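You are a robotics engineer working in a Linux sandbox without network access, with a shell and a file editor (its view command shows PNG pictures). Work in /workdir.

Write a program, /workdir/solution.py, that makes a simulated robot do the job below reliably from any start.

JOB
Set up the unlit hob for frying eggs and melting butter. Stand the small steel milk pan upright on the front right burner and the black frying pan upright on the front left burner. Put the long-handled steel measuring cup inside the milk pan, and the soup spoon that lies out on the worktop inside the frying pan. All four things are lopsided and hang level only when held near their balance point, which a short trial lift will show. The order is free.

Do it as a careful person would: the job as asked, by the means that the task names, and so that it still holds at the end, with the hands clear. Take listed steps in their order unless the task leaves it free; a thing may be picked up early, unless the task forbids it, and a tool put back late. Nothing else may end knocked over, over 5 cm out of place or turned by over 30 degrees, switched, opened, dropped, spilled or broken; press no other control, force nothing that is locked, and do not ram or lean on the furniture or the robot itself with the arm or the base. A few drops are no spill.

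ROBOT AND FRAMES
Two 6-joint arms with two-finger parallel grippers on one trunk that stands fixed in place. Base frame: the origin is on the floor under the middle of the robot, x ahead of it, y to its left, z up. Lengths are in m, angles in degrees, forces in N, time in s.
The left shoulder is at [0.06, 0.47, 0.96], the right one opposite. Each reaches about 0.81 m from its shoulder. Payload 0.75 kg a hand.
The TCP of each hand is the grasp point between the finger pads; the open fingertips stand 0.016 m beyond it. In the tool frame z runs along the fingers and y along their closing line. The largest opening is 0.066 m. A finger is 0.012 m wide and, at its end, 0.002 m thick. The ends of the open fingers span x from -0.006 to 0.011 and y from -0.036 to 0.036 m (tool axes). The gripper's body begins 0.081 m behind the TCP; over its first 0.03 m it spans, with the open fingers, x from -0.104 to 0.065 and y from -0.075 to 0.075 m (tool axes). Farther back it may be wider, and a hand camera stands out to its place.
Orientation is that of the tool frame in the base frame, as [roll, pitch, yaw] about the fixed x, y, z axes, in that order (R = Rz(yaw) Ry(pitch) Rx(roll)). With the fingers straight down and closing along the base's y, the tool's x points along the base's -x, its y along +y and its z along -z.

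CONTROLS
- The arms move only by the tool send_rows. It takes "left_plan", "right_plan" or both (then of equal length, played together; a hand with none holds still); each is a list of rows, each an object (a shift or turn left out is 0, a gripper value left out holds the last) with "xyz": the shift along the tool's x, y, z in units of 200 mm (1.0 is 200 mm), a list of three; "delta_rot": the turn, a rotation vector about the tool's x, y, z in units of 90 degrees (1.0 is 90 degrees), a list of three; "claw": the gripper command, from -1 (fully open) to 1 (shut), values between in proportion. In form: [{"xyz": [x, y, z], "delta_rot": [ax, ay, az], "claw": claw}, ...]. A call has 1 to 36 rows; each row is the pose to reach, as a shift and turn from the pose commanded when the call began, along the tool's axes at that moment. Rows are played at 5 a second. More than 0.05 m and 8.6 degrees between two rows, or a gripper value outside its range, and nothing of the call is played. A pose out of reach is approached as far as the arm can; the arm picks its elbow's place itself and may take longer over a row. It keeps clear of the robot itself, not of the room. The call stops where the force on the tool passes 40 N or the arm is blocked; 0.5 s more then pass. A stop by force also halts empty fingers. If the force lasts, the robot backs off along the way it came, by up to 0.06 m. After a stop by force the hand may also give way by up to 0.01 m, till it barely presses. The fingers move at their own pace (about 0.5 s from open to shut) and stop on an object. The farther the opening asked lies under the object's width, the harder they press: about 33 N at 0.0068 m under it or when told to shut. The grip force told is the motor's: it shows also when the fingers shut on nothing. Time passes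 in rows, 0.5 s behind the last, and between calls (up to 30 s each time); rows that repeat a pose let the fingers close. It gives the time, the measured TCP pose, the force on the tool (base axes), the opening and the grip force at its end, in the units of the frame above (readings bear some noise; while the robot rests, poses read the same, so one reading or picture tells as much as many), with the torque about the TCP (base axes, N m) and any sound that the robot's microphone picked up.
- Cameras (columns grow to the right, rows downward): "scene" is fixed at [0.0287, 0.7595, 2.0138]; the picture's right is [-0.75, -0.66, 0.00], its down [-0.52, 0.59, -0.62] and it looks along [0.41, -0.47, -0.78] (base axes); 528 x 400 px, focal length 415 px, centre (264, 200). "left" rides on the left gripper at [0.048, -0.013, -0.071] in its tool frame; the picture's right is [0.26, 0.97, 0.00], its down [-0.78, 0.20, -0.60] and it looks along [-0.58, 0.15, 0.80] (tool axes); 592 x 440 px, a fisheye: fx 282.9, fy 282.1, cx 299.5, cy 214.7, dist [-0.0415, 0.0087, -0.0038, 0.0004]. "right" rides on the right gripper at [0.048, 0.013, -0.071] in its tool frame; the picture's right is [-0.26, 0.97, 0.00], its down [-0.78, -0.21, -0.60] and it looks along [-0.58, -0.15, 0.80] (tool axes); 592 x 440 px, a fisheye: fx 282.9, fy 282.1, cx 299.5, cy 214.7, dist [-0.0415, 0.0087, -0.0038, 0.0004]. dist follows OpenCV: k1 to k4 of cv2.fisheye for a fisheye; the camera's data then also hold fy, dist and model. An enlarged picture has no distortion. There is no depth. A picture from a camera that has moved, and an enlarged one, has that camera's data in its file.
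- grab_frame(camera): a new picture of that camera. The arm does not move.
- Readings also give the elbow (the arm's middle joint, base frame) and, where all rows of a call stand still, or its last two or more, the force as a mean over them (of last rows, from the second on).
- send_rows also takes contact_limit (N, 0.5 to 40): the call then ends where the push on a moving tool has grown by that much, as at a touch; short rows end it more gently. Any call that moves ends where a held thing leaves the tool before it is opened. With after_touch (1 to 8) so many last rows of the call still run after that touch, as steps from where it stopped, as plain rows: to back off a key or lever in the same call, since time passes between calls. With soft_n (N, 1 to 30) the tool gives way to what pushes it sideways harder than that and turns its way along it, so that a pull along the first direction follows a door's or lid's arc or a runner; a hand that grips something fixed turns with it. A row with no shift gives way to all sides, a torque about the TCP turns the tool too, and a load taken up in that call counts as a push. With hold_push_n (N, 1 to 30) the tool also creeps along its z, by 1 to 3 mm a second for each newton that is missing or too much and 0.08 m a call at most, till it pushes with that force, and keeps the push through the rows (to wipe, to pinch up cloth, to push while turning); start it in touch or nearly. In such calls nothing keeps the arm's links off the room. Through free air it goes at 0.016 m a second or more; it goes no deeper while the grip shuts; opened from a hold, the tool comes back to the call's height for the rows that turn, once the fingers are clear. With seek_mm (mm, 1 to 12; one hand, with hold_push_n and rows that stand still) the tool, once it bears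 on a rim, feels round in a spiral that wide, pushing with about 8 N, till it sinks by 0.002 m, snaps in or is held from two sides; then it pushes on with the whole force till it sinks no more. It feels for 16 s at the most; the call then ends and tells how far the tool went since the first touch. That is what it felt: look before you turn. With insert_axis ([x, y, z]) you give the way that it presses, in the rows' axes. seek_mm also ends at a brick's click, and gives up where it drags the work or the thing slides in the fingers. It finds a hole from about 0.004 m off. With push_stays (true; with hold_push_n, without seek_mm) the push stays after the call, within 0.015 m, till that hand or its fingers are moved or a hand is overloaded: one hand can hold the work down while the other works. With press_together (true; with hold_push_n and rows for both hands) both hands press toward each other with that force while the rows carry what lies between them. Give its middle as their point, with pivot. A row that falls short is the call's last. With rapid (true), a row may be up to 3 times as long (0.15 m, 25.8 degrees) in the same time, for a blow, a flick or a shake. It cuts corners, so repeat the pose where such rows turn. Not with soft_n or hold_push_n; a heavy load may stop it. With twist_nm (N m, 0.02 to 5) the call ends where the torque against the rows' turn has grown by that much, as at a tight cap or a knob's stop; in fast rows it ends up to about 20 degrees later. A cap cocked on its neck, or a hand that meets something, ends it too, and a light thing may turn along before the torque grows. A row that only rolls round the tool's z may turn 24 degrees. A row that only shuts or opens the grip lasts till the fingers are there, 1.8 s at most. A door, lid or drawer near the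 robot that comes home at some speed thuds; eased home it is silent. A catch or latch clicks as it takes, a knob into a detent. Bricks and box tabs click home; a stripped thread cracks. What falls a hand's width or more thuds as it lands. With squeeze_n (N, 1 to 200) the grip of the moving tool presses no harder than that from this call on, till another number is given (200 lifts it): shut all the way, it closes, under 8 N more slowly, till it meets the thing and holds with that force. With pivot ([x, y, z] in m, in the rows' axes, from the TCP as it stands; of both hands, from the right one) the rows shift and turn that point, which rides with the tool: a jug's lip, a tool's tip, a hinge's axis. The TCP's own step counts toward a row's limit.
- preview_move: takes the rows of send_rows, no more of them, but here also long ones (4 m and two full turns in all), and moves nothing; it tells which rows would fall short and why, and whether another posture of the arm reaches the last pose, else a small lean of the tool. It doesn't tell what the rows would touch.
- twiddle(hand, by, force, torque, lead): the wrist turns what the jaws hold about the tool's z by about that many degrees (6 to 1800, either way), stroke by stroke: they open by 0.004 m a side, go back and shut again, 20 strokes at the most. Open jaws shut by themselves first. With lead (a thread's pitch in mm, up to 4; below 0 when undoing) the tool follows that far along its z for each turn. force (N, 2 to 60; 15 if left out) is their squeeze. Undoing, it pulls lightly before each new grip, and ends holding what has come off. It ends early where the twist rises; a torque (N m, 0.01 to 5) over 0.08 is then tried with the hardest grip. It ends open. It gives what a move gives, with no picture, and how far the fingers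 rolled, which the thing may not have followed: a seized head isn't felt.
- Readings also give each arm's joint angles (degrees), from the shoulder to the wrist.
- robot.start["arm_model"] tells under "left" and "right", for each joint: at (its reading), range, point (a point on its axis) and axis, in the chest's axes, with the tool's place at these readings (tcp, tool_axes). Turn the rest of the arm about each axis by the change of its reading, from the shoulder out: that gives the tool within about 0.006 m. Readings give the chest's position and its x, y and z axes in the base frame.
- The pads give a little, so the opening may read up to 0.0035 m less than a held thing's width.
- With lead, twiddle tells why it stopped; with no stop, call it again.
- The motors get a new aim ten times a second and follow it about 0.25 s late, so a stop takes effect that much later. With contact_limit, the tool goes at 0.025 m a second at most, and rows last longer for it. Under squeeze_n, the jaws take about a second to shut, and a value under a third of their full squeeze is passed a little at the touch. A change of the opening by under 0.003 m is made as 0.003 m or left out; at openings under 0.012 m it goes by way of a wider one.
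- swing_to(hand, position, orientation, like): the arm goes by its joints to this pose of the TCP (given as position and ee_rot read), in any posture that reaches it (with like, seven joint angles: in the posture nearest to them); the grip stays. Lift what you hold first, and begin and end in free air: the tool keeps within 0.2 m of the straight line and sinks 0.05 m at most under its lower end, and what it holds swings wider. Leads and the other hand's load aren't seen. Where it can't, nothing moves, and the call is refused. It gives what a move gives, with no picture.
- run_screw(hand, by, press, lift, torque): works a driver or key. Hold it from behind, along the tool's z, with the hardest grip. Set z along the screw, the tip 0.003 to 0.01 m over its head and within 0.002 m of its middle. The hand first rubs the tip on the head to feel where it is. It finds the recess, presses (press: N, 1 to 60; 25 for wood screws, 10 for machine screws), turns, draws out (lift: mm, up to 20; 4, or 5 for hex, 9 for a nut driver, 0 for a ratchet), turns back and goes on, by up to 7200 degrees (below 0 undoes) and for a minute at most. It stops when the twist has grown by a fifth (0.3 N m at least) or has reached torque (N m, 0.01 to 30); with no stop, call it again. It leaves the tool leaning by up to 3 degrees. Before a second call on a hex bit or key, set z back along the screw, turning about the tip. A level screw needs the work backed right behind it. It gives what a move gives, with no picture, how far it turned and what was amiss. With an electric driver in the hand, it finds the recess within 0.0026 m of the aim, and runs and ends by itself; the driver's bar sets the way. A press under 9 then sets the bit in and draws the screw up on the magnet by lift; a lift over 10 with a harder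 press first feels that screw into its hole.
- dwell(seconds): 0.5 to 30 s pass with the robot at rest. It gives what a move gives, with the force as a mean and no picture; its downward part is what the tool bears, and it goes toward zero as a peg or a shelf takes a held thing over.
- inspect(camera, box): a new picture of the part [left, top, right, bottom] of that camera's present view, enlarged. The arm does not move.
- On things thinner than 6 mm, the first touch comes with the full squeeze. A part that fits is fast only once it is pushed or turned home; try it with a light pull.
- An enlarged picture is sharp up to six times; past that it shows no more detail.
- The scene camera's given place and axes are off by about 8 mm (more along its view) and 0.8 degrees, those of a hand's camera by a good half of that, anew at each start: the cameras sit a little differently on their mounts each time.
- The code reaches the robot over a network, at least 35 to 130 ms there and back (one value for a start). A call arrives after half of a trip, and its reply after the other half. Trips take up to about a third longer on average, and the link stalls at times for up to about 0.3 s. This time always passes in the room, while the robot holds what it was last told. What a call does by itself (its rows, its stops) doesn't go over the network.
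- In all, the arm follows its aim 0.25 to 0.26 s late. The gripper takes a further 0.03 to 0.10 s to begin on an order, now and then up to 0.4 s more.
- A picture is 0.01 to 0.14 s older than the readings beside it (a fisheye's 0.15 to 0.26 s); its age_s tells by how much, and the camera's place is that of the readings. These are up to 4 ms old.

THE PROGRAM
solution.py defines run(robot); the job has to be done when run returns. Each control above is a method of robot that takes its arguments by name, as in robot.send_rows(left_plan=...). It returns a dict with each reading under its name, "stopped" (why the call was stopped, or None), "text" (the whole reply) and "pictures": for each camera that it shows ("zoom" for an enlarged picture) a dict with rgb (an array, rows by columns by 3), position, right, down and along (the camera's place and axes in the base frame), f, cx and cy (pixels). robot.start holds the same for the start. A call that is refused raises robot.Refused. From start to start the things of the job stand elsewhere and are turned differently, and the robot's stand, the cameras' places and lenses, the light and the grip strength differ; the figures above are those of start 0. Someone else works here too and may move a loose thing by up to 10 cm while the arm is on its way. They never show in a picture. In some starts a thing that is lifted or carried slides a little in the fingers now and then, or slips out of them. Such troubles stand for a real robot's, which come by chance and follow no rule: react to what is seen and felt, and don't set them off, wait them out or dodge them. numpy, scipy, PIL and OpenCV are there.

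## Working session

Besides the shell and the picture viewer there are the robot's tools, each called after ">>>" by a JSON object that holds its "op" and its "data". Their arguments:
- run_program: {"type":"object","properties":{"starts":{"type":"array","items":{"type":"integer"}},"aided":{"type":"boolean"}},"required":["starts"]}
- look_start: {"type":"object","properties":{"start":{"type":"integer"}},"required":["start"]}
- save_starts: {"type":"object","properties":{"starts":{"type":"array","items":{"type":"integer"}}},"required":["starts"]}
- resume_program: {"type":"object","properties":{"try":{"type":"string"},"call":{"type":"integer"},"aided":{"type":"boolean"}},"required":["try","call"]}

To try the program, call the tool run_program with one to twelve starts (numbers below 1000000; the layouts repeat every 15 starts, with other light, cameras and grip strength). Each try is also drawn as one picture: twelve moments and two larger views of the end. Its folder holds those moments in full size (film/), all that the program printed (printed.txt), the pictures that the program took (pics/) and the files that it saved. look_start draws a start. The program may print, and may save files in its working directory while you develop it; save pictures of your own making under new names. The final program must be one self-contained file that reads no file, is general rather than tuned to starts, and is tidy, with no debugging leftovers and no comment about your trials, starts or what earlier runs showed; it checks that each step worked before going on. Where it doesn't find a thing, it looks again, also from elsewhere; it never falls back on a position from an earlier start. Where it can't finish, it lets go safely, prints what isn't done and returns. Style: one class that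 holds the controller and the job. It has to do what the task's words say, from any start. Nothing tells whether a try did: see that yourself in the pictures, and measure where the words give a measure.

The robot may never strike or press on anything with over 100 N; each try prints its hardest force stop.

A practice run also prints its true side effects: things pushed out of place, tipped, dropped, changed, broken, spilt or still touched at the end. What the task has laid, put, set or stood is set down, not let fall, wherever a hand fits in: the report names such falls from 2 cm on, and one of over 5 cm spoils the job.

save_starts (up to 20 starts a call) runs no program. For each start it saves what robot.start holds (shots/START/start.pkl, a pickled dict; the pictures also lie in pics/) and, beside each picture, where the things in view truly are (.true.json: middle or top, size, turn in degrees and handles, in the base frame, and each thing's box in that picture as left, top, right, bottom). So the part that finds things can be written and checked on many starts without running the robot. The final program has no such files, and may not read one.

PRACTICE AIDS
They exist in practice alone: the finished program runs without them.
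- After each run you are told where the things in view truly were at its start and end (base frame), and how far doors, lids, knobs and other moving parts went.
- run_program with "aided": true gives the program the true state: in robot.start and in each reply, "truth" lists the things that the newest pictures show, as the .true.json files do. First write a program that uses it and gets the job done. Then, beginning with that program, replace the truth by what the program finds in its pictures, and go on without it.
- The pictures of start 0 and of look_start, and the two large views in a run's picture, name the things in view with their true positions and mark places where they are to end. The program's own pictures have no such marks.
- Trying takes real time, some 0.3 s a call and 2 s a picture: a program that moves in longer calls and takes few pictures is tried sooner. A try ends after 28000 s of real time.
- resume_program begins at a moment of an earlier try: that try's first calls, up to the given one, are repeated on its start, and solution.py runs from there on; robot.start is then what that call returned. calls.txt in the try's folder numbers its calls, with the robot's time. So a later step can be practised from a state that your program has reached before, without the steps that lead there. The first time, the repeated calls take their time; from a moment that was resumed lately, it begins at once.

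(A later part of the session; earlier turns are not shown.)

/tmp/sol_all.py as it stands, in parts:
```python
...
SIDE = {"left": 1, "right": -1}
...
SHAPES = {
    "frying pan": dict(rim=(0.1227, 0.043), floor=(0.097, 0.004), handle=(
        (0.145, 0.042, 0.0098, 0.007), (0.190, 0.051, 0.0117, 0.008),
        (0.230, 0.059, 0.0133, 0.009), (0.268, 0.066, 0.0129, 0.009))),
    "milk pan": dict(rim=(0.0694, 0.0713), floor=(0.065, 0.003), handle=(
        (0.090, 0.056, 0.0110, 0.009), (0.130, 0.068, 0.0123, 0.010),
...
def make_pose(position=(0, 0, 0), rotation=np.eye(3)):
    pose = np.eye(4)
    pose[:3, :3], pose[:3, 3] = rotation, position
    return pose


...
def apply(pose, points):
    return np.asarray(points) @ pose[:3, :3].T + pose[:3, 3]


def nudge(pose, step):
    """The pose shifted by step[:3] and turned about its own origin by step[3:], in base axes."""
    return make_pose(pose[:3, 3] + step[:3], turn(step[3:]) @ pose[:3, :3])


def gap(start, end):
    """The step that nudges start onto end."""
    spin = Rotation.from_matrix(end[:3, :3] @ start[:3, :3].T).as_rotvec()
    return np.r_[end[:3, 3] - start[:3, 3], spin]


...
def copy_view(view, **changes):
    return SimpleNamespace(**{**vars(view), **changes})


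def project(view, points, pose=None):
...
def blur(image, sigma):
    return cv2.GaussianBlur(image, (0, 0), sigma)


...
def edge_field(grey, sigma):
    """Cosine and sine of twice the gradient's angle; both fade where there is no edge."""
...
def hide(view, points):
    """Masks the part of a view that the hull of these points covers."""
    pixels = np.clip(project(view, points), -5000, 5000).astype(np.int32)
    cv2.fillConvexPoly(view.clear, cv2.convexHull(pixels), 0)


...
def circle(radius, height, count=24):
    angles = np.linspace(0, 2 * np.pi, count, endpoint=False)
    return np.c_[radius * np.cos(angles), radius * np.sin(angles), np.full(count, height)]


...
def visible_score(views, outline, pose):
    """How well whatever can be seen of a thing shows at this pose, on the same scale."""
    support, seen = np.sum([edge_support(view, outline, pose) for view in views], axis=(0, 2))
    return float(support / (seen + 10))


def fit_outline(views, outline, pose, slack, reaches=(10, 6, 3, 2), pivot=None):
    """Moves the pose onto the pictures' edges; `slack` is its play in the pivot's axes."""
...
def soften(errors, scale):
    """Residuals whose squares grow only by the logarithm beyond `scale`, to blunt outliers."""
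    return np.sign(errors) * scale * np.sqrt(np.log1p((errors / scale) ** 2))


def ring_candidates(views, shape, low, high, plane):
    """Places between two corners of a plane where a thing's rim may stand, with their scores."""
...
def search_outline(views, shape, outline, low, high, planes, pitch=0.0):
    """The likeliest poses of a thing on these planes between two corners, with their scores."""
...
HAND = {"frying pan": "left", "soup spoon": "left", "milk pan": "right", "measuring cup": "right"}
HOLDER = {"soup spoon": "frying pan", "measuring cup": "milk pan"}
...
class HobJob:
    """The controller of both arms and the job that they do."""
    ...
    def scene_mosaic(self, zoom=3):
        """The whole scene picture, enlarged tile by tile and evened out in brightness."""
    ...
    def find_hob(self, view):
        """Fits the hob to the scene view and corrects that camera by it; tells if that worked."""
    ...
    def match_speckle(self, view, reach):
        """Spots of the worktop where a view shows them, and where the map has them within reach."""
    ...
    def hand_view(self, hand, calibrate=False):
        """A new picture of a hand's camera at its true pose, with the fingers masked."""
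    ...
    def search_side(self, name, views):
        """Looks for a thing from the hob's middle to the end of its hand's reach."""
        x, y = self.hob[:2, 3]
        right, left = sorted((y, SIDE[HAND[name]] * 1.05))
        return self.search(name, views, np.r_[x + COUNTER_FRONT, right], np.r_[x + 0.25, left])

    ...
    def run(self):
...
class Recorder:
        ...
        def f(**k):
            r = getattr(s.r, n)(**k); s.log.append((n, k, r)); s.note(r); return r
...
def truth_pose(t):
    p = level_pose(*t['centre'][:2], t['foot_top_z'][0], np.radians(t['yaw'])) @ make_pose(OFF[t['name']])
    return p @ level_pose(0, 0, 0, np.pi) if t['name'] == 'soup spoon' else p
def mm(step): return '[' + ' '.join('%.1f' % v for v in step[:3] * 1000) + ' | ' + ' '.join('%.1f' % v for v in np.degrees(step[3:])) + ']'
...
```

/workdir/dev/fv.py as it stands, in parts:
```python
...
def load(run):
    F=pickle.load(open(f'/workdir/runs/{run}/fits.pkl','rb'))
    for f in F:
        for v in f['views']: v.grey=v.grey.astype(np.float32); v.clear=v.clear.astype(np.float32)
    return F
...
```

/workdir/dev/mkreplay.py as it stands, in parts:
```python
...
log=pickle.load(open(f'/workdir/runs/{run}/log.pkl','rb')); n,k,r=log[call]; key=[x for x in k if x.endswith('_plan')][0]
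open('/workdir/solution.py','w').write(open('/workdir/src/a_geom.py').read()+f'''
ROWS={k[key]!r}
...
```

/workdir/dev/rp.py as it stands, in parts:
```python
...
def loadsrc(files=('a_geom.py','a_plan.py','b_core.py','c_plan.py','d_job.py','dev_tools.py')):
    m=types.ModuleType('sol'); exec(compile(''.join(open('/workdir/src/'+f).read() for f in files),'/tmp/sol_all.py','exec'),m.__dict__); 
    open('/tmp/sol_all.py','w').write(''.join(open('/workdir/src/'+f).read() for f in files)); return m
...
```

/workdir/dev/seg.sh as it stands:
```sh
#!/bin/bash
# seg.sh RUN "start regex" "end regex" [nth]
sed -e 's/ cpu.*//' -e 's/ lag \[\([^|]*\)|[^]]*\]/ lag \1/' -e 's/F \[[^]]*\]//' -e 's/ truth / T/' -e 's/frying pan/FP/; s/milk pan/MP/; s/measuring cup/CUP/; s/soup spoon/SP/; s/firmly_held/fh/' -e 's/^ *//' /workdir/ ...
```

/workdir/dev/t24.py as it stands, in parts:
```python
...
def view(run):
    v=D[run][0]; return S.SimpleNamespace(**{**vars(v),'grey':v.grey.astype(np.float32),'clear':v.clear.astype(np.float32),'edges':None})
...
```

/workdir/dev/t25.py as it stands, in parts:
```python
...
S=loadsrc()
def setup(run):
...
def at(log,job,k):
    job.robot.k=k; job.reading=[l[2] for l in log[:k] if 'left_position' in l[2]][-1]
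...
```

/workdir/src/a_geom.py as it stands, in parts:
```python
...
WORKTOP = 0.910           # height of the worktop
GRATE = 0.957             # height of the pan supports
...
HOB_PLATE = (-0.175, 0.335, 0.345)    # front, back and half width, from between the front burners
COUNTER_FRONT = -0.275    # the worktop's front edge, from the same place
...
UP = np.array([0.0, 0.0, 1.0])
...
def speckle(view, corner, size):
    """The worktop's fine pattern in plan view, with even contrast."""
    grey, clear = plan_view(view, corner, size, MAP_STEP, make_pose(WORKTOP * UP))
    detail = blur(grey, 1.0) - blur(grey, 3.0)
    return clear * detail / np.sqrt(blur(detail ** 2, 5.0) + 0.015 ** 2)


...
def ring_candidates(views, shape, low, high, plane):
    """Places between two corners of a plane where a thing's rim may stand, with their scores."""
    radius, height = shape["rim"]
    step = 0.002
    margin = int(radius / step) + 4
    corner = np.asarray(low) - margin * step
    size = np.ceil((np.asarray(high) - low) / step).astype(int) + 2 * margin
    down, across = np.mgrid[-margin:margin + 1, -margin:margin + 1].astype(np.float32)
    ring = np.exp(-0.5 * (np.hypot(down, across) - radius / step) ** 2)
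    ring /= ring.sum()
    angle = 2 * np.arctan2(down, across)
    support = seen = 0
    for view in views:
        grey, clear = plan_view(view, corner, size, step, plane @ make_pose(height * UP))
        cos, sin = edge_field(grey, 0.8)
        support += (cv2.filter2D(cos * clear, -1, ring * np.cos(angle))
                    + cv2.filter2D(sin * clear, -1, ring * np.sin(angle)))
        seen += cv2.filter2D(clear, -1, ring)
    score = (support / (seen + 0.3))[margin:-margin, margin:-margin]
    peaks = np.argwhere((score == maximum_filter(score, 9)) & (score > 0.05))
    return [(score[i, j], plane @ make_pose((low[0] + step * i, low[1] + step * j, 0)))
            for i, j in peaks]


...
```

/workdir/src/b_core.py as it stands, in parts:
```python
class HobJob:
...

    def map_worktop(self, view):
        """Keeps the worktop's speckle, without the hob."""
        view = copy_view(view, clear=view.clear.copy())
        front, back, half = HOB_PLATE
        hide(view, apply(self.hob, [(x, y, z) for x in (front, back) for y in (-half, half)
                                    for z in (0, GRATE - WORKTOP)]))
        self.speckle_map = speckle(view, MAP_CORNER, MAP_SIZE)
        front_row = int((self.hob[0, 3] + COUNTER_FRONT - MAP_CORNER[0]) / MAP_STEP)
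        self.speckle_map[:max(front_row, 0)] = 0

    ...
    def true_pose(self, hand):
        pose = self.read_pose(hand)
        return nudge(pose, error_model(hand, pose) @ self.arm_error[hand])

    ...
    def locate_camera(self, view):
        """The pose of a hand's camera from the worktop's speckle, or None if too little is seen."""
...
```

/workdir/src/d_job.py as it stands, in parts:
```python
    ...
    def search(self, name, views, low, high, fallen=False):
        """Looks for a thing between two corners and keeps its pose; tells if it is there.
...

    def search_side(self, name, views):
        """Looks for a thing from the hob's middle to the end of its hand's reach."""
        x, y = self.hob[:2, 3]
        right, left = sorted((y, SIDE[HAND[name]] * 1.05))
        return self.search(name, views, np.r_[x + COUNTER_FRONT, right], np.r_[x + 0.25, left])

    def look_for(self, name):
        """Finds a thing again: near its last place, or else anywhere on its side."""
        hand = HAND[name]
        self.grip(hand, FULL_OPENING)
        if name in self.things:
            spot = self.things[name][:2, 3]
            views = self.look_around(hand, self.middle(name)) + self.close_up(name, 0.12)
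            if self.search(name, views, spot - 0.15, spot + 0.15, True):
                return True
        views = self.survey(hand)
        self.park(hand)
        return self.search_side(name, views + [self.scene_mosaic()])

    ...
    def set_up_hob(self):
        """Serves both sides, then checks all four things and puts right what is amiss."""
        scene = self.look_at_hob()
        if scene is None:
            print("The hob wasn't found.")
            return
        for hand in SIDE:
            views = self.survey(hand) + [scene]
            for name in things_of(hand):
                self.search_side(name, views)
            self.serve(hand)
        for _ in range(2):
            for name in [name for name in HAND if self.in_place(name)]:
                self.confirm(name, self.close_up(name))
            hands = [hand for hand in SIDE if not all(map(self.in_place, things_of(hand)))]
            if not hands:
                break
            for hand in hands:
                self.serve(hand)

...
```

```bash
cd /workdir/dev; cat rp.py | head -30; nproc; cat > t27.py <<'E'
from t25 import *
import cv2
def loc(job,view):
    slack, best = np.r_[[0.02] * 3, [0.06] * 3], np.zeros(6); st=[]
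    def errors(trial): return S.project(view, mapped[agree], S.nudge(view.pose, trial * slack)) - pixels[agree]
    def misfit(trial): return np.r_[2 * S.soften(errors(trial).ravel(), 0.7), trial]
    for reach in (36, 6, 3):
        guess = S.copy_view(view, pose=S.nudge(view.pose, best * slack))
        seen, mapped = job.match_speckle(guess, reach)
        if len(seen) < 6: return None
        _, inl = cv2.estimateAffine2D(1000 * seen[:, :2], 1000 * mapped[:, :2], ransacReprojThreshold=4, maxIters=5000)
        agree, pixels = inl.ravel() > 0, S.project(guess, seen)
        best = S.least_squares(misfit, best).x
    return pixels[agree], errors(best), best*slack
log,job=setup(sys.argv[1]); ims=[]
for k,(n,a,r) in enumerate(log[:40]):
    if n=='grab_frame' and a['camera']=='left' and log[k-1][0]=='swing_to':
        at(log,job,k); v=job.hand_view('left'); res=loc(job,v); m=len(job.fixes['left']); job.hand_view('left',True)
        im=np.ascontiguousarray(r['pictures']['left']['rgb'][...,::-1]).copy()
        if res is not None:
            for p,e in zip(*res[:2]):
                cv2.line(im,tuple(p.round().astype(int)),tuple((p+8*e).round().astype(int)),(0,255,0) if np.linalg.norm(e)<1 else (0,0,255),2)
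            print(k,len(res[0]),S.mm(res[2]),len(job.fixes['left'])>m)
        ims.append(im)
ims=ims[:6]+[0*ims[0]]*(6-len(ims))
cv2.imwrite('/tmp/v.png',np.vstack([np.hstack(ims[:3]),np.hstack(ims[3:6])]))
E
python3 t27.py 014_start51
```

```text
import sys,time,pickle,types
import numpy as np
def loadsrc(files=('a_geom.py','a_plan.py','b_core.py','c_plan.py','d_job.py','dev_tools.py')):
    m=types.ModuleType('sol'); exec(compile(''.join(open('/workdir/src/'+f).read() for f in files),'/tmp/sol_all.py','exec'),m.__dict__); 
    open('/tmp/sol_all.py','w').write(''.join(open('/workdir/src/'+f).read() for f in files)); return m
class Replay:
    class Refused(Exception): pass
    def __init__(s,run):
        s.log=pickle.load(open(f'/workdir/runs/{run}/log.pkl','rb')); s.start=s.log[0][2]; s.i=1; s.truth={t['name']:t for t in s.start.get('truth',[])}
    def __getattr__(s,n):
        def f(**k):
            while s.log[s.i][0]!=n: s.i+=1
            r=s.log[s.i][2]; s.i+=1
            for t in r.get('truth',[]) or []: s.truth[t['name']]=t
            return r
        return f
def show(S,view,items,box=None,scale=1.0):
    import cv2
    g=np.exp(view.grey)-12; im=np.clip(255*(np.clip(g,0,None)/255)**0.6,0,255).astype(np.uint8); im=cv2.cvtColor(im,cv2.COLOR_GRAY2BGR)
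    im=cv2.resize(im,None,fx=scale,fy=scale,interpolation=cv2.INTER_CUBIC)
    for o,p,col in items:
        if p is None: continue
        px,n,seen=S.silhouette(view,o,p)
        for u,s in zip(px,seen):
            if np.abs(u).max()<5000: cv2.circle(im,tuple(np.round((u+.5)*scale-.5).astype(int)),1,col if s else (255,0,0),-1)
    return im
2
14 159 [14.3 9.8 -6.3 | -0.5 -0.8 -1.5] True
16 135 [3.0 -3.2 2.8 | 0.9 0.1 0.3] True
18 137 [-4.4 -10.7 -1.6 | 0.7 1.3 0.6] False
20 102 [-1.1 6.3 -6.9 | 0.5 -1.5 -0.7] False
22 137 [-9.9 9.9 -4.9 | 1.3 -0.6 0.2] False
```

View /tmp/v.png

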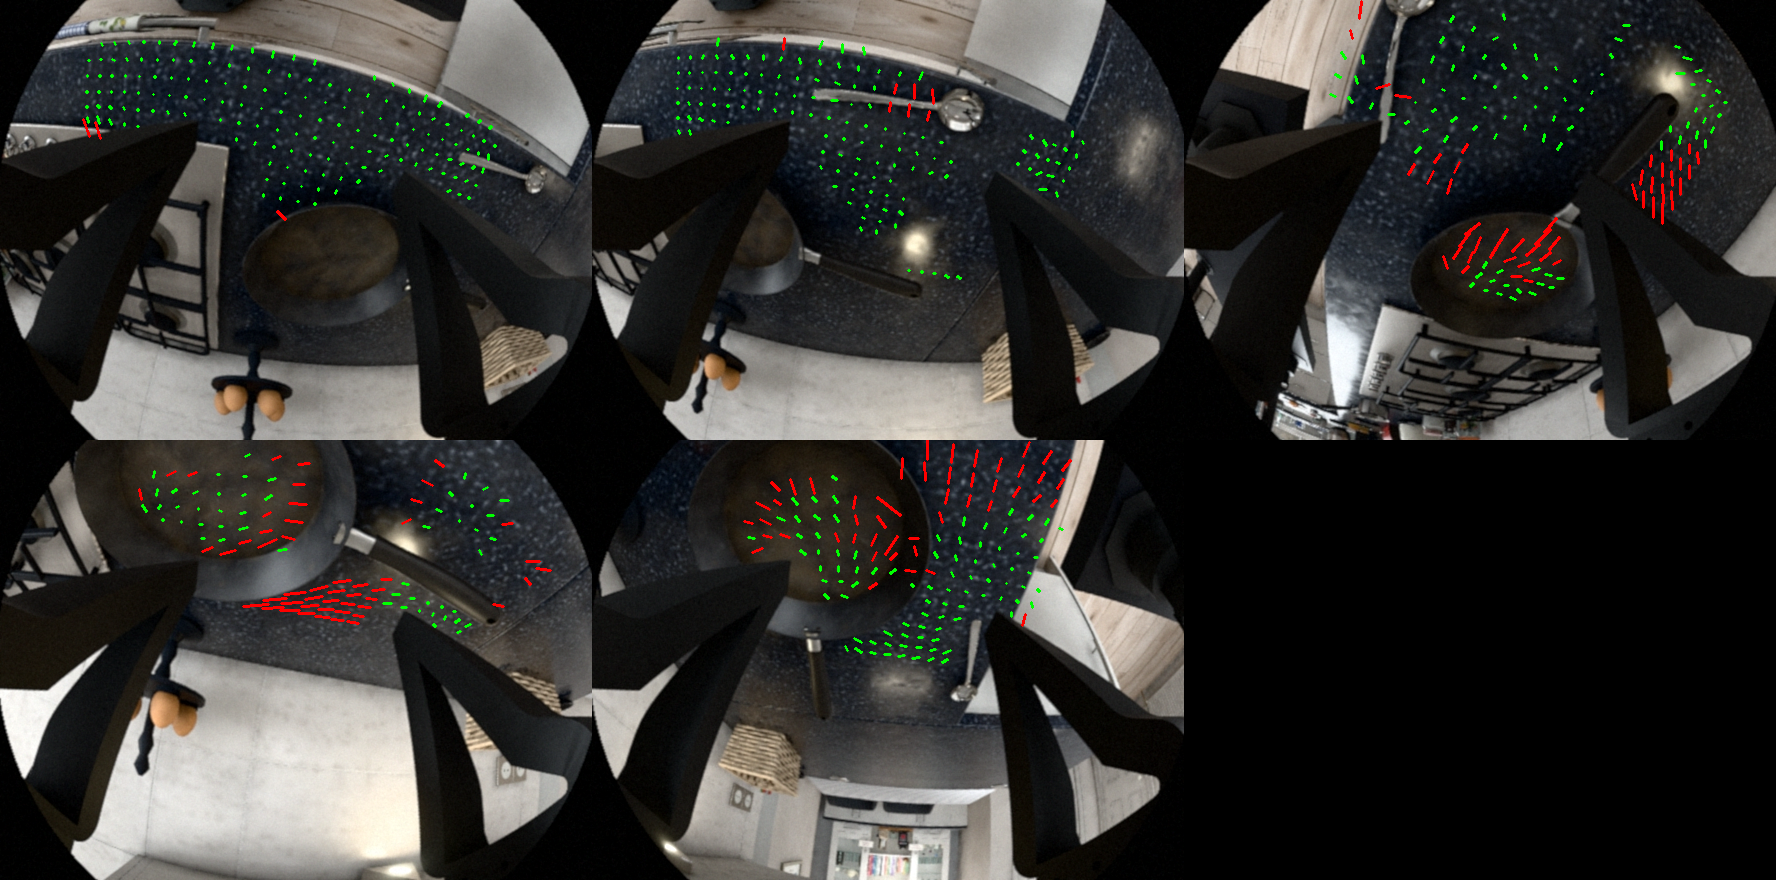

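```bash
cd /workdir; cp -r src old/src_014; python3 - <<'E'
import re
p='src/b_core.py'; s=open(p).read()
s=s.replace('''        """Keeps the worktop's speckle, without the hob."""
        view = copy_view(view, clear=view.clear.copy())
''','''        """Keeps the worktop's speckle, without the hob and the pans."""
        view = copy_view(view, clear=view.clear.copy())
        for name in HOLDER.values():
            if self.search_side(name, [view]):
                radius, height = SHAPES[name]["rim"]
                hide(view, apply(self.things[name], np.r_[circle(radius, 0), circle(radius, height)]))
''')
open(p,'w').write(s)
E
cd dev; cat > t28.py <<'E'
from t25 import *
def one(run):
    t0=time.process_time(); log,job=setup(run); F={f['n']:f for f in pickle.load(open(f'/workdir/runs/{run}/fits.pkl','rb')) if f['kind']=='track'}; out=run[-7:]+' %d pans %.0fs'%(len(job.things),time.process_time()-t0); last=None
    for k,(n,a,r) in enumerate(log):
        if n=='grab_frame' and a['camera']!='scene':
            h=a['camera']; f=F.get(k+1) or F.get(k)
            if log[k-1][0]=='swing_to':
                at(log,job,k); m=len(job.fixes[h]); job.hand_view(h,True); out+=('' if last=='s' else ' | ')+('+' if len(job.fixes[h])>m else '-'); last='s'
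            elif f and log[k+2][0]=='send_rows' and f['hand'][2,3]>0.95 and abs(f['prior'][2,3]-.91)<.01 and last!=f['name']:
                last=f['name']; at(log,job,k); v=job.hand_view(h); p=job.locate_camera(v)
                if p is None: out+=' %s -'%f['name'][:2]
                else:
                    tip=job.true_pose(h); e=S.gap(tip,p@np.linalg.inv(v.pose)@tip)
                    out+=' %s %.1f/%.1f'%(f['name'][:2],1000*np.linalg.norm(e[:3]),np.degrees(np.linalg.norm(e[3:])))
    return out
if __name__=='__main__':
    for r in Pool(2).imap(one,[p.split('/')[3] for p in sorted(glob.glob('/workdir/runs/01[134]_*/fits.pkl'))]): print(r,flush=True)
E
time python3 t28.py
```

```text
start30 2 pans 5s | +++++ fr - so 3.8/0.7 | +++++ mi 1.5/0.3 me 2.4/0.3
start31 2 pans 5s | +++++ fr - so 1.1/0.6 | +++++ mi 4.9/0.7 me 4.8/0.9
start32 2 pans 5s | +++++ fr - so 0.9/0.2 | +++++ mi - me 1.6/0.2
start33 2 pans 5s | +++++ fr - so 0.8/0.4 | -++++ mi 1.9/0.1 me 1.5/0.5 | +++++++++++++++++++++++++++++++++++++++++++++++++++++++++++++++++++++++++++++++++++++++++++++++++++++++++
start34 2 pans 5s | +++++ fr - so 3.8/0.9 | +++++ mi 2.3/0.3 me 1.8/0.6
start35 2 pans 5s | +++++ fr - so 2.4/0.5 | +++++ mi 4.0/0.7 me 2.8/0.4
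start36 2 pans 5s | +++++ fr - so 1.1/0.4 | +++++ mi - me 3.1/0.7
start37 2 pans 5s | +++++ fr - so 1.4/0.2 | +++++ mi - me 2.1/0.4
start38 2 pans 6s | +++++ fr 1.7/0.4 so 2.2/0.4 | +++++ mi 0.8/0.2 me 2.2/0.5
start39 2 pans 4s | +++++ fr - so 1.1/0.2 | +++++ mi 2.2/0.4 me 1.3/0.3
start40 2 pans 4s | +++++ fr 2.2/0.4 so 2.6/0.2 | +++++ mi 1.4/0.5 me 0.8/0.4
start41 2 pans 5s | +++++ fr - so 2.7/0.2 | +++++ mi 0.8/0.3 me 1.6/0.4
start42 1 pans 5s | +++-+ fr - so 0.6/0.4 | +++++ mi 0.4/0.3 me 2.1/0.2
start43 2 pans 5s | +++++ fr - so 2.7/0.5 | +++++ mi 1.8/0.4 me 1.7/0.4
start44 2 pans 4s | +++++ fr - so 1.8/0.3 | +++++ mi 1.7/0.4 me 1.3/0.3
start45 2 pans 5s | +++++ fr 0.9/0.4 so 1.5/0.3 | +++++ mi 0.8/0.2 me 1.2/0.2
start46 2 pans 5s | +++++ fr - so 1.9/0.5 | +++++ mi 2.3/0.3 me 0.3/0.5
start47 2 pans 5s | +++++ fr - so 0.6/0.3 | +++++ mi - me 1.7/0.4
start48 2 pans 5s | +++++ fr - so 1.7/0.3 | +++++ mi 0.5/0.1 me 1.2/0.1
start49 2 pans 5s | +++++ fr 1.3/0.5 so 3.6/0.6 | +++++ mi 4.5/0.7 me 2.1/0.8
start50 2 pans 5s | +++++ fr - so 1.2/0.3 | +++++ mi 1.4/0.2 me 1.9/0.3
start51 2 pans 5s | +++++ fr - so - | +++++ mi 2.0/0.5 me 1.7/0.2
start52 2 pans 5s | +++++ fr - so 4.5/0.8 | +++++ mi 2.0/0.5 me 1.6/0.6 so 3.9/1.3
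real	2m5.479s
user	3m53.311s
sys	0m9.567s
```

```bash
cd /workdir/dev; cat > t29.py <<'E'
from t25 import *
import copy
def views_at(log,job,k,f,cal):
    at(log,job,k); v=job.hand_view(log[k][1]['camera'],cal); v.edges=[S.blur(p,2.0) for p in S.edge_field(v.grey,1.5)]
    rest=[S.SimpleNamespace(**{**vars(u),'grey':u.grey.astype(np.float32),'clear':u.clear.astype(np.float32)}) for u in f['views'][1:]]
    return [v]+rest
def one(run):
    log,job=setup(run); F={f['n']:f for f in pickle.load(open(f'/workdir/runs/{run}/fits.pkl','rb')) if f['kind']=='track'}; out=run[-7:]; last=None; todo=[]
    for k,(n,a,r) in enumerate(log):
        if n=='grab_frame' and a['camera']!='scene':
            h=a['camera']; f=F.get(k+1) or F.get(k)
            if log[k-1][0]=='swing_to':
                if len(job.fixes[h])<5: at(log,job,k); job.hand_view(h,True)
            elif f and log[k+2][0]=='send_rows' and f['hand'][2,3]>0.95 and abs(f['prior'][2,3]-.91)<.01 and last!=f['name']:
                last=f['name']; k2=[j for j in sorted(F) if j>k+1][0]; f2=F[k2]; k2-=log[k2][0]!='grab_frame'
                if f2['name']!=last: continue
                res=[]; saved=copy.deepcopy((job.fixes,job.arm_error))
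                for cal in (False,True):
                    views_at(log,job,k,f,cal); V=views_at(log,job,k2,f2,False); o=job.outlines[last]
                    p=S.fit_outline(V,o,f['prior'],S.RELATIVE); q=S.fit_outline(V[:1],o,p,S.RELATIVE); tip=np.linalg.inv(p)@job.true_pose(h)
                    res.append('%.2f %.1f'%(S.visible_score(V,o,p),1000*np.linalg.norm(S.gap(p@tip,q@tip)[:3])))
                job.fixes,job.arm_error=saved
                out+=' | %s %s > %s'%(last[:2],*res)
    return out
if __name__=='__main__':
    for r in Pool(2).imap(one,[p.split('/')[3] for p in sorted(glob.glob('/workdir/runs/01[134]_*/fits.pkl'))]): print(r,flush=True)
E
time python3 t29.py
```

```text
start30 | fr 0.61 9.3 > 0.61 9.3 | so 0.47 0.9 > 0.47 0.8 | mi 0.55 1.1 > 0.56 1.3 | me 0.61 4.4 > 0.67 3.3
start31 | fr 0.63 2.3 > 0.63 2.3 | so 0.50 2.7 > 0.51 2.4 | mi 0.58 1.5 > 0.59 0.4 | me 0.62 5.1 > 0.63 4.6
start32 | fr 0.59 2.1 > 0.59 2.1 | so 0.47 1.7 > 0.43 1.6 | mi 0.58 19.8 > 0.58 19.8 | me 0.42 10.9 > 0.44 9.4
start33 | fr 0.65 0.6 > 0.65 0.6 | so 0.55 2.0 > 0.55 1.9 | mi 0.63 0.3 > 0.63 0.2 | me 0.57 0.5 > 0.57 0.6
start34 | fr 0.65 0.8 > 0.65 0.8 | so 0.49 0.2 > 0.50 0.3 | mi 0.65 1.9 > 0.68 0.6 | me 0.63 2.5 > 0.64 1.7
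start35 | fr 0.67 3.5 > 0.67 3.5 | so 0.59 0.5 > 0.58 0.6 | mi 0.58 3.1 > 0.59 1.7 | me 0.61 0.4 > 0.62 0.0
start36 | fr 0.54 3.3 > 0.54 3.3 | so 0.58 3.1 > 0.57 3.7 | mi 0.64 1.7 > 0.64 1.7 | me 0.53 1.9 > 0.58 1.0
start37 | fr 0.68 1.9 > 0.68 1.9 | so 0.58 4.2 > 0.61 3.7 | mi 0.63 1.6 > 0.63 1.6 | me 0.48 1.0 > 0.52 0.5
start38 | fr 0.65 1.9 > 0.65 2.0 | so 0.57 2.7 > 0.56 3.0 | mi 0.56 0.2 > 0.58 0.4 | me 0.58 3.8 > 0.59 3.5
start39 | fr 0.61 1.4 > 0.61 1.4 | so 0.60 2.5 > 0.61 2.6 | mi 0.62 0.6 > 0.62 0.6 | me 0.60 4.3 > 0.61 4.8
start40 | fr 0.56 3.3 > 0.59 2.7 | so 0.60 0.2 > 0.60 0.2 | mi 0.62 0.1 > 0.62 0.2 | me 0.54 3.4 > 0.54 3.6
start41 | fr 0.67 2.1 > 0.67 2.1 | so 0.57 1.6 > 0.56 2.4 | mi 0.55 2.8 > 0.51 3.3 | me 0.71 5.5 > 0.71 5.4
start42 | fr 0.62 2.4 > 0.62 2.4 | so 0.47 5.3 > 0.47 5.1 | mi 0.56 0.7 > 0.57 0.7 | me 0.57 0.7 > 0.43 3.0
start43 | fr 0.65 2.9 > 0.65 2.9 | so 0.45 0.8 > 0.48 1.0 | mi 0.56 0.5 > 0.56 0.5 | me 0.60 0.4 > 0.60 0.1
start44 | fr 0.66 6.0 > 0.66 6.0 | so 0.60 1.2 > 0.59 1.7 | mi 0.57 1.0 > 0.57 0.2 | me 0.60 0.5 > 0.57 0.9
start45 | fr 0.71 1.9 > 0.71 2.3 | so 0.59 0.8 > 0.56 0.7 | mi 0.61 1.7 > 0.59 2.0 | me 0.67 4.7 > 0.68 4.5
start46 | fr 0.66 1.0 > 0.66 1.0 | so 0.56 4.4 > 0.56 4.9 | mi 0.51 0.4 > 0.51 0.6 | me 0.69 4.2 > 0.69 3.9
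start47 | fr 0.62 2.4 > 0.62 2.4 | so 0.55 0.2 > 0.55 0.5 | mi 0.64 3.3 > 0.64 3.3 | me 0.61 2.6 > 0.63 2.4
start48 | fr 0.67 3.5 > 0.67 3.5 | so 0.57 3.8 > 0.62 2.0 | mi 0.60 1.2 > 0.59 1.3 | me 0.59 0.9 > 0.59 0.1
start49 | fr 0.64 1.9 > 0.64 1.9 | so -0.03 2.0 > -0.00 2.4 | mi 0.63 3.1 > 0.63 1.5 | me 0.68 1.4 > 0.68 1.1
start50 | fr 0.61 2.6 > 0.61 2.6 | so 0.56 2.1 > 0.56 2.4 | mi 0.62 2.7 > 0.63 2.5 | me 0.65 0.1 > 0.65 0.1
start51 | fr 0.70 3.2 > 0.70 3.2 | so 0.58 0.5 > 0.58 0.5 | mi 0.53 1.3 > 0.51 1.6 | me 0.68 3.4 > 0.69 3.8
start52 | fr 0.66 2.2 > 0.66 2.2 | so 0.02 1.5 > 0.04 1.0 | mi 0.52 0.2 > 0.51 0.3 | me 0.50 0.2 > 0.58 0.3 | so 0.49 1.4 > 0.50 1.9
real	2m10.067s
user	3m57.695s
sys	0m7.594s
```

```bash
cd /workdir/dev; cat > t30.py <<'E'
from rp import *
import glob
from multiprocessing import Pool
S=loadsrc()
def one(run):
    log=pickle.load(open(f'/workdir/runs/{run}/log.pkl','rb'))
    i=[k for k,(n,a,r) in enumerate(log) if n=='grab_frame' and a['camera']=='scene'][0]
    class R:
        start=log[0][2]; k=i
        def grab_frame(s,**a): return log[s.k][2]
        def inspect(s,**a): s.k+=1; return log[s.k][2]
    job=S.HobJob(R()); job.reading=log[i-1][2]; sc=job.scene_mosaic(); job.find_hob(sc); out=run[-7:]
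    T={t['name']:t for t in log[0][2]['truth']}; T.update({t['name']:t for t in log[i][2]['truth']})
    for name in S.HOLDER.values():
        x,y=job.hob[:2,3]; r,l=sorted((y,S.SIDE[S.HAND[name]]*1.05)); lo,hi=np.r_[x+S.COUNTER_FRONT,r],np.r_[x+.25,l]; tp=S.truth_pose(T[name])[:2,3]
        rings=sorted(S.ring_candidates([sc],S.SHAPES[name],lo,hi,S.make_pose(S.WORKTOP*S.UP)),key=lambda r:-r[0])
        fits=sorted(S.search_outline([sc],S.SHAPES[name],job.outlines[name],lo,hi,[S.make_pose(S.WORKTOP*S.UP)]),key=lambda r:-r[0])
        out+=' | rings '+' '.join('%.2f@%.0f'%(s,1000*np.linalg.norm(p[:2,3]-tp)) for s,p in rings[:2])+' fit %.2f@%.0f'%(fits[0][0],1000*np.linalg.norm(fits[0][1][:2,3]-tp))
    return out
if __name__=='__main__':
    for r in Pool(2).imap(one,[p.split('/')[3] for p in sorted(glob.glob('/workdir/runs/01[134]_*/fits.pkl'))]): print(r,flush=True)
E
time python3 t30.py
```

```text
start30 | rings 0.52@46 0.38@296 fit 0.64@45 | rings 0.59@25 0.40@433 fit 0.66@27
start31 | rings 0.55@13 0.40@516 fit 0.62@14 | rings 0.58@13 0.35@340 fit 0.62@13
start32 | rings 0.55@2 0.43@507 fit 0.63@2 | rings 0.45@6 0.43@386 fit 0.61@2
start33 | rings 0.55@13 0.38@515 fit 0.58@12 | rings 0.59@12 0.44@442 fit 0.55@11
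start34 | rings 0.62@8 0.37@467 fit 0.58@9 | rings 0.47@11 0.39@376 fit 0.61@9
start35 | rings 0.55@4 0.43@267 fit 0.53@4 | rings 0.49@2 0.36@322 fit 0.63@2
start36 | rings 0.57@8 0.44@279 fit 0.54@6 | rings 0.55@6 0.41@372 fit 0.66@6
start37 | rings 0.60@3 0.37@506 fit 0.68@3 | rings 0.56@8 0.43@337 fit 0.65@7
start38 | rings 0.57@12 0.39@496 fit 0.62@12 | rings 0.59@8 0.51@453 fit 0.55@10
start39 | rings 0.55@13 0.37@520 fit 0.51@474 | rings 0.56@7 0.52@518 fit 0.57@7
start40 | rings 0.53@6 0.41@504 fit 0.59@6 | rings 0.55@20 0.36@351 fit 0.60@18
start41 | rings 0.54@13 0.31@509 fit 0.45@455 | rings 0.58@9 0.50@477 fit 0.57@8
start42 | rings 0.53@13 0.33@563 fit 0.45@380 | rings 0.55@9 0.51@444 fit 0.50@9
start43 | rings 0.54@22 0.35@311 fit 0.55@22 | rings 0.57@15 0.38@357 fit 0.69@14
start44 | rings 0.55@8 0.32@481 fit 0.51@10 | rings 0.59@4 0.45@462 fit 0.68@4
start45 | rings 0.58@4 0.40@479 fit 0.65@6 | rings 0.59@6 0.49@493 fit 0.64@5
start46 | rings 0.49@5 0.38@515 fit 0.48@4 | rings 0.55@1 0.53@474 fit 0.58@2
start47 | rings 0.56@12 0.39@276 fit 0.59@11 | rings 0.50@13 0.36@353 fit 0.63@13
start48 | rings 0.59@14 0.36@509 fit 0.51@16 | rings 0.53@9 0.52@459 fit 0.61@458
start49 | rings 0.55@9 0.37@509 fit 0.48@10 | rings 0.59@6 0.53@496 fit 0.56@6
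start50 | rings 0.57@11 0.42@502 fit 0.45@10 | rings 0.42@16 0.41@378 fit 0.59@18
start51 | rings 0.61@9 0.37@511 fit 0.67@10 | rings 0.58@3 0.52@485 fit 0.60@484
start52 | rings 0.58@17 0.33@514 fit 0.48@16 | rings 0.52@9 0.49@436 fit 0.58@10
real	0m49.073s
user	1m31.137s
sys	0m2.245s
```

```bash
cd /workdir; python3 - <<'E'
p='src/b_core.py'; s=open(p).read()
a=s.index('    def map_worktop'); b=s.index('        self.speckle_map = speckle(view')
s=s[:a]+'''    def side_of(self, name):
        """Two corners of the worktop, from the hob's middle to the end of a hand's reach."""
        x, y = self.hob[:2, 3]
        right, left = sorted((y, SIDE[HAND[name]] * 1.05))
        return np.r_[x + COUNTER_FRONT, right], np.r_[x + 0.25, left]

    def map_worktop(self, view):
        """Keeps the worktop's speckle, without the hob and what looks most like the pans."""
        view = copy_view(view, clear=view.clear.copy())
        front, back, half = HOB_PLATE
        hide(view, apply(self.hob, [(x, y, z) for x in (front, back) for y in (-half, half)
                                    for z in (0, GRATE - WORKTOP)]))
        for name in HOLDER.values():
            shape, worktop = SHAPES[name], make_pose(WORKTOP * UP)
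            for _, place in ring_candidates([view], shape, *self.side_of(name), worktop)[:1]:
                hide(view, apply(place, np.r_[circle(*shape["rim"]), circle(*shape["floor"])]))
'''+s[b:]
open(p,'w').write(s)
p='src/a_geom.py'; s=open(p).read()
s=s.replace('''    """Places between two corners of a plane where a thing's rim may stand, with their scores."""''','''    """Scores and places, best first, where a thing's rim may stand between corners of a plane."""''')
s=s.replace('''    return [(score[i, j], plane @ make_pose((low[0] + step * i, low[1] + step * j, 0)))
            for i, j in peaks]''','''    return [(score[i, j], plane @ make_pose((low[0] + step * i, low[1] + step * j, 0)))
            for i, j in sorted(peaks, key=lambda peak: -score[tuple(peak)])]''')
open(p,'w').write(s)
p='src/d_job.py'; s=open(p).read()
p2='src/c_plan.py'; s2=open(p2).read()
for nm,t in ((p,s),(p2,s2)):
    if 'def search_side' in t:
        a=t.index('    def search_side'); b=t.index('    def look_for')
        t=t[:a]+t[b:]
    t=t.replace('self.search_side(name, views + [self.scene_mosaic()])','self.search(name, views + [self.scene_mosaic()], *self.side_of(name))').replace('self.search_side(name, views)','self.search(name, views, *self.side_of(name))')
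    open(nm,'w').write(t)
E
grep -n "search_side\|side_of" src/*.py; cd dev; sed -i 's/ %d pans %.0fs.%(len(job.things),/ %.0fs'"'"'%(/' t28.py; python3 t28.py | cut -c1-110
```

```text
src/b_core.py:83:    def side_of(self, name):
src/b_core.py:97:            for _, place in ring_candidates([view], shape, *self.side_of(name), worktop)[:1]:
src/d_job.py:77:        return self.search(name, views + [self.scene_mosaic()], *self.side_of(name))
src/d_job.py:356:                self.search(name, views, *self.side_of(name))
start30 4s | +++++ fr - so 3.8/0.7 | +++++ mi 1.8/0.4 me 2.6/0.3
start31 4s | +++++ fr 2.3/0.6 so 1.2/0.6 | +++++ mi 4.9/0.7 me 4.9/0.9
start32 4s | +++++ fr - so 0.9/0.2 | +++++ mi - me 1.6/0.2
start33 4s | +++++ fr - so 0.8/0.3 | +++++ mi 1.5/0.2 me 2.2/0.4 | +++++++++++++++++++++++++++++++++++++++++++
start34 4s | +++++ fr - so 3.8/0.9 | +++++ mi 2.2/0.3 me 1.8/0.6
start35 3s | +++++ fr - so 2.4/0.5 | +++++ mi 4.0/0.7 me 2.8/0.4
start36 3s | +++++ fr - so 1.2/0.4 | +++++ mi - me 3.2/0.7
start37 4s | +++++ fr 1.7/0.8 so 1.5/0.2 | +++++ mi - me 2.0/0.4
start38 4s | +++++ fr 1.8/0.4 so 2.3/0.4 | +++++ mi 0.9/0.2 me 2.2/0.5
start39 3s | +++++ fr - so 1.1/0.2 | +++++ mi 2.3/0.4 me 1.3/0.3
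start40 3s | +++++ fr 2.2/0.4 so 2.6/0.3 | +++++ mi 1.5/0.4 me 0.8/0.4
start41 3s | +++++ fr - so 2.7/0.2 | +++++ mi 0.8/0.4 me 1.6/0.4
start42 3s | +++++ fr - so 0.4/0.3 | +++++ mi 0.4/0.3 me 2.1/0.2
start43 3s | +++++ fr - so 2.6/0.6 | +++++ mi 1.8/0.4 me 1.7/0.4
start44 3s | +++++ fr - so 1.7/0.3 | +++++ mi 1.7/0.4 me 1.3/0.3
start45 3s | +++++ fr 0.9/0.4 so 1.5/0.3 | +++++ mi 0.9/0.2 me 1.3/0.2
start46 3s | +++++ fr - so 1.9/0.5 | +++++ mi 2.3/0.3 me 0.2/0.5
start47 3s | +++++ fr - so 0.6/0.3 | +++++ mi - me 1.7/0.4
start48 3s | +++++ fr - so 1.6/0.3 | +++++ mi 0.5/0.1 me 1.2/0.1
start49 3s | +++++ fr 1.2/0.5 so 3.6/0.6 | +++++ mi 4.6/0.7 me 2.2/0.8
start50 3s | +++++ fr - so 1.2/0.3 | +++++ mi 1.4/0.2 me 1.9/0.3
start51 3s | +++++ fr - so - | +++++ mi 1.9/0.4 me 1.7/0.2
start52 3s | +++++ fr - so 4.7/0.7 | +++++ mi 2.0/0.5 me 1.4/0.6 so 3.9/1.3
```

```bash
cd /workdir; grep -n "PLAN\|look_for\|STOP" runs/014_start52/say.txt | cut -c1-200 | head -20; dev/seg.sh 014_start52 "PLAN soup" "PLAN.*XX" 2 | head -70
```

```text
8:PLAN frying pan r 0.110 az   35 tilt 33 yaw   90>  90 cost 0.78
65:PLAN soup spoon r 0.050 az    0 tilt 35 yaw  -94> 150 cost 0.78
80: > look_for soup spoon
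87:  < look_for soup spoon ok [] #97 err [-0.2, -0.6, -2.0] yaw 0.3 tilt 16.4/17 truth [0.366, 0.562, 0.919, 86.0, 0.903, 0.936]  cpu 9.5
89:PLAN soup spoon r 0.050 az    0 tilt 35 yaw  -93> 165 cost 0.77
111: > look_for soup spoon
118:  < look_for soup spoon ok [] #122 err [-0.1, -0.3, -2.1] yaw 0.3 tilt 17.2/17 truth [0.366, 0.562, 0.919, 86.0, 0.903, 0.936]  cpu 9.3
120:PLAN soup spoon r 0.050 az    0 tilt 35 yaw  -93> 165 cost 0.77
145: > look_for soup spoon
152:  < look_for soup spoon ok [] #150 err [0.1, -0.6, -1.2] yaw 0.3 tilt 16.2/17 truth [0.366, 0.562, 0.919, 86.0, 0.903, 0.936]  cpu 9.1
154:PLAN soup spoon r 0.050 az    0 tilt 35 yaw  -93> 165 cost 0.77
177: > look_for soup spoon
184:  < look_for soup spoon ok [] #176 err [0.2, 0.0, -1.6] yaw 0.2 tilt 15.1/17 truth [0.366, 0.562, 0.919, 86.0, 0.903, 0.936]  cpu 11.3
186:PLAN soup spoon r 0.050 az    0 tilt 35 yaw  -93> 165 cost 0.77
211: > look_for soup spoon
218:  < look_for soup spoon ok [] #204 err [0.1, -0.2, -1.3] yaw 0.3 tilt 15.6/17 truth [0.366, 0.562, 0.919, 86.0, 0.903, 0.936]  cpu 10.7
220:PLAN soup spoon r 0.050 az    0 tilt 35 yaw  -93> 165 cost 0.77
262: > look_for soup spoon
269:  < look_for soup spoon ok [] #239 err [-1.0, -0.6, 1.3] yaw -0.1 tilt 17.5/13 truth [0.332, 0.499, 0.919, 101.0, 0.904, 0.934]  cpu 9.9
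271:PLAN soup spoon r 0.050 az    0 tilt 25 yaw  -79> -30 cost 0.84
```

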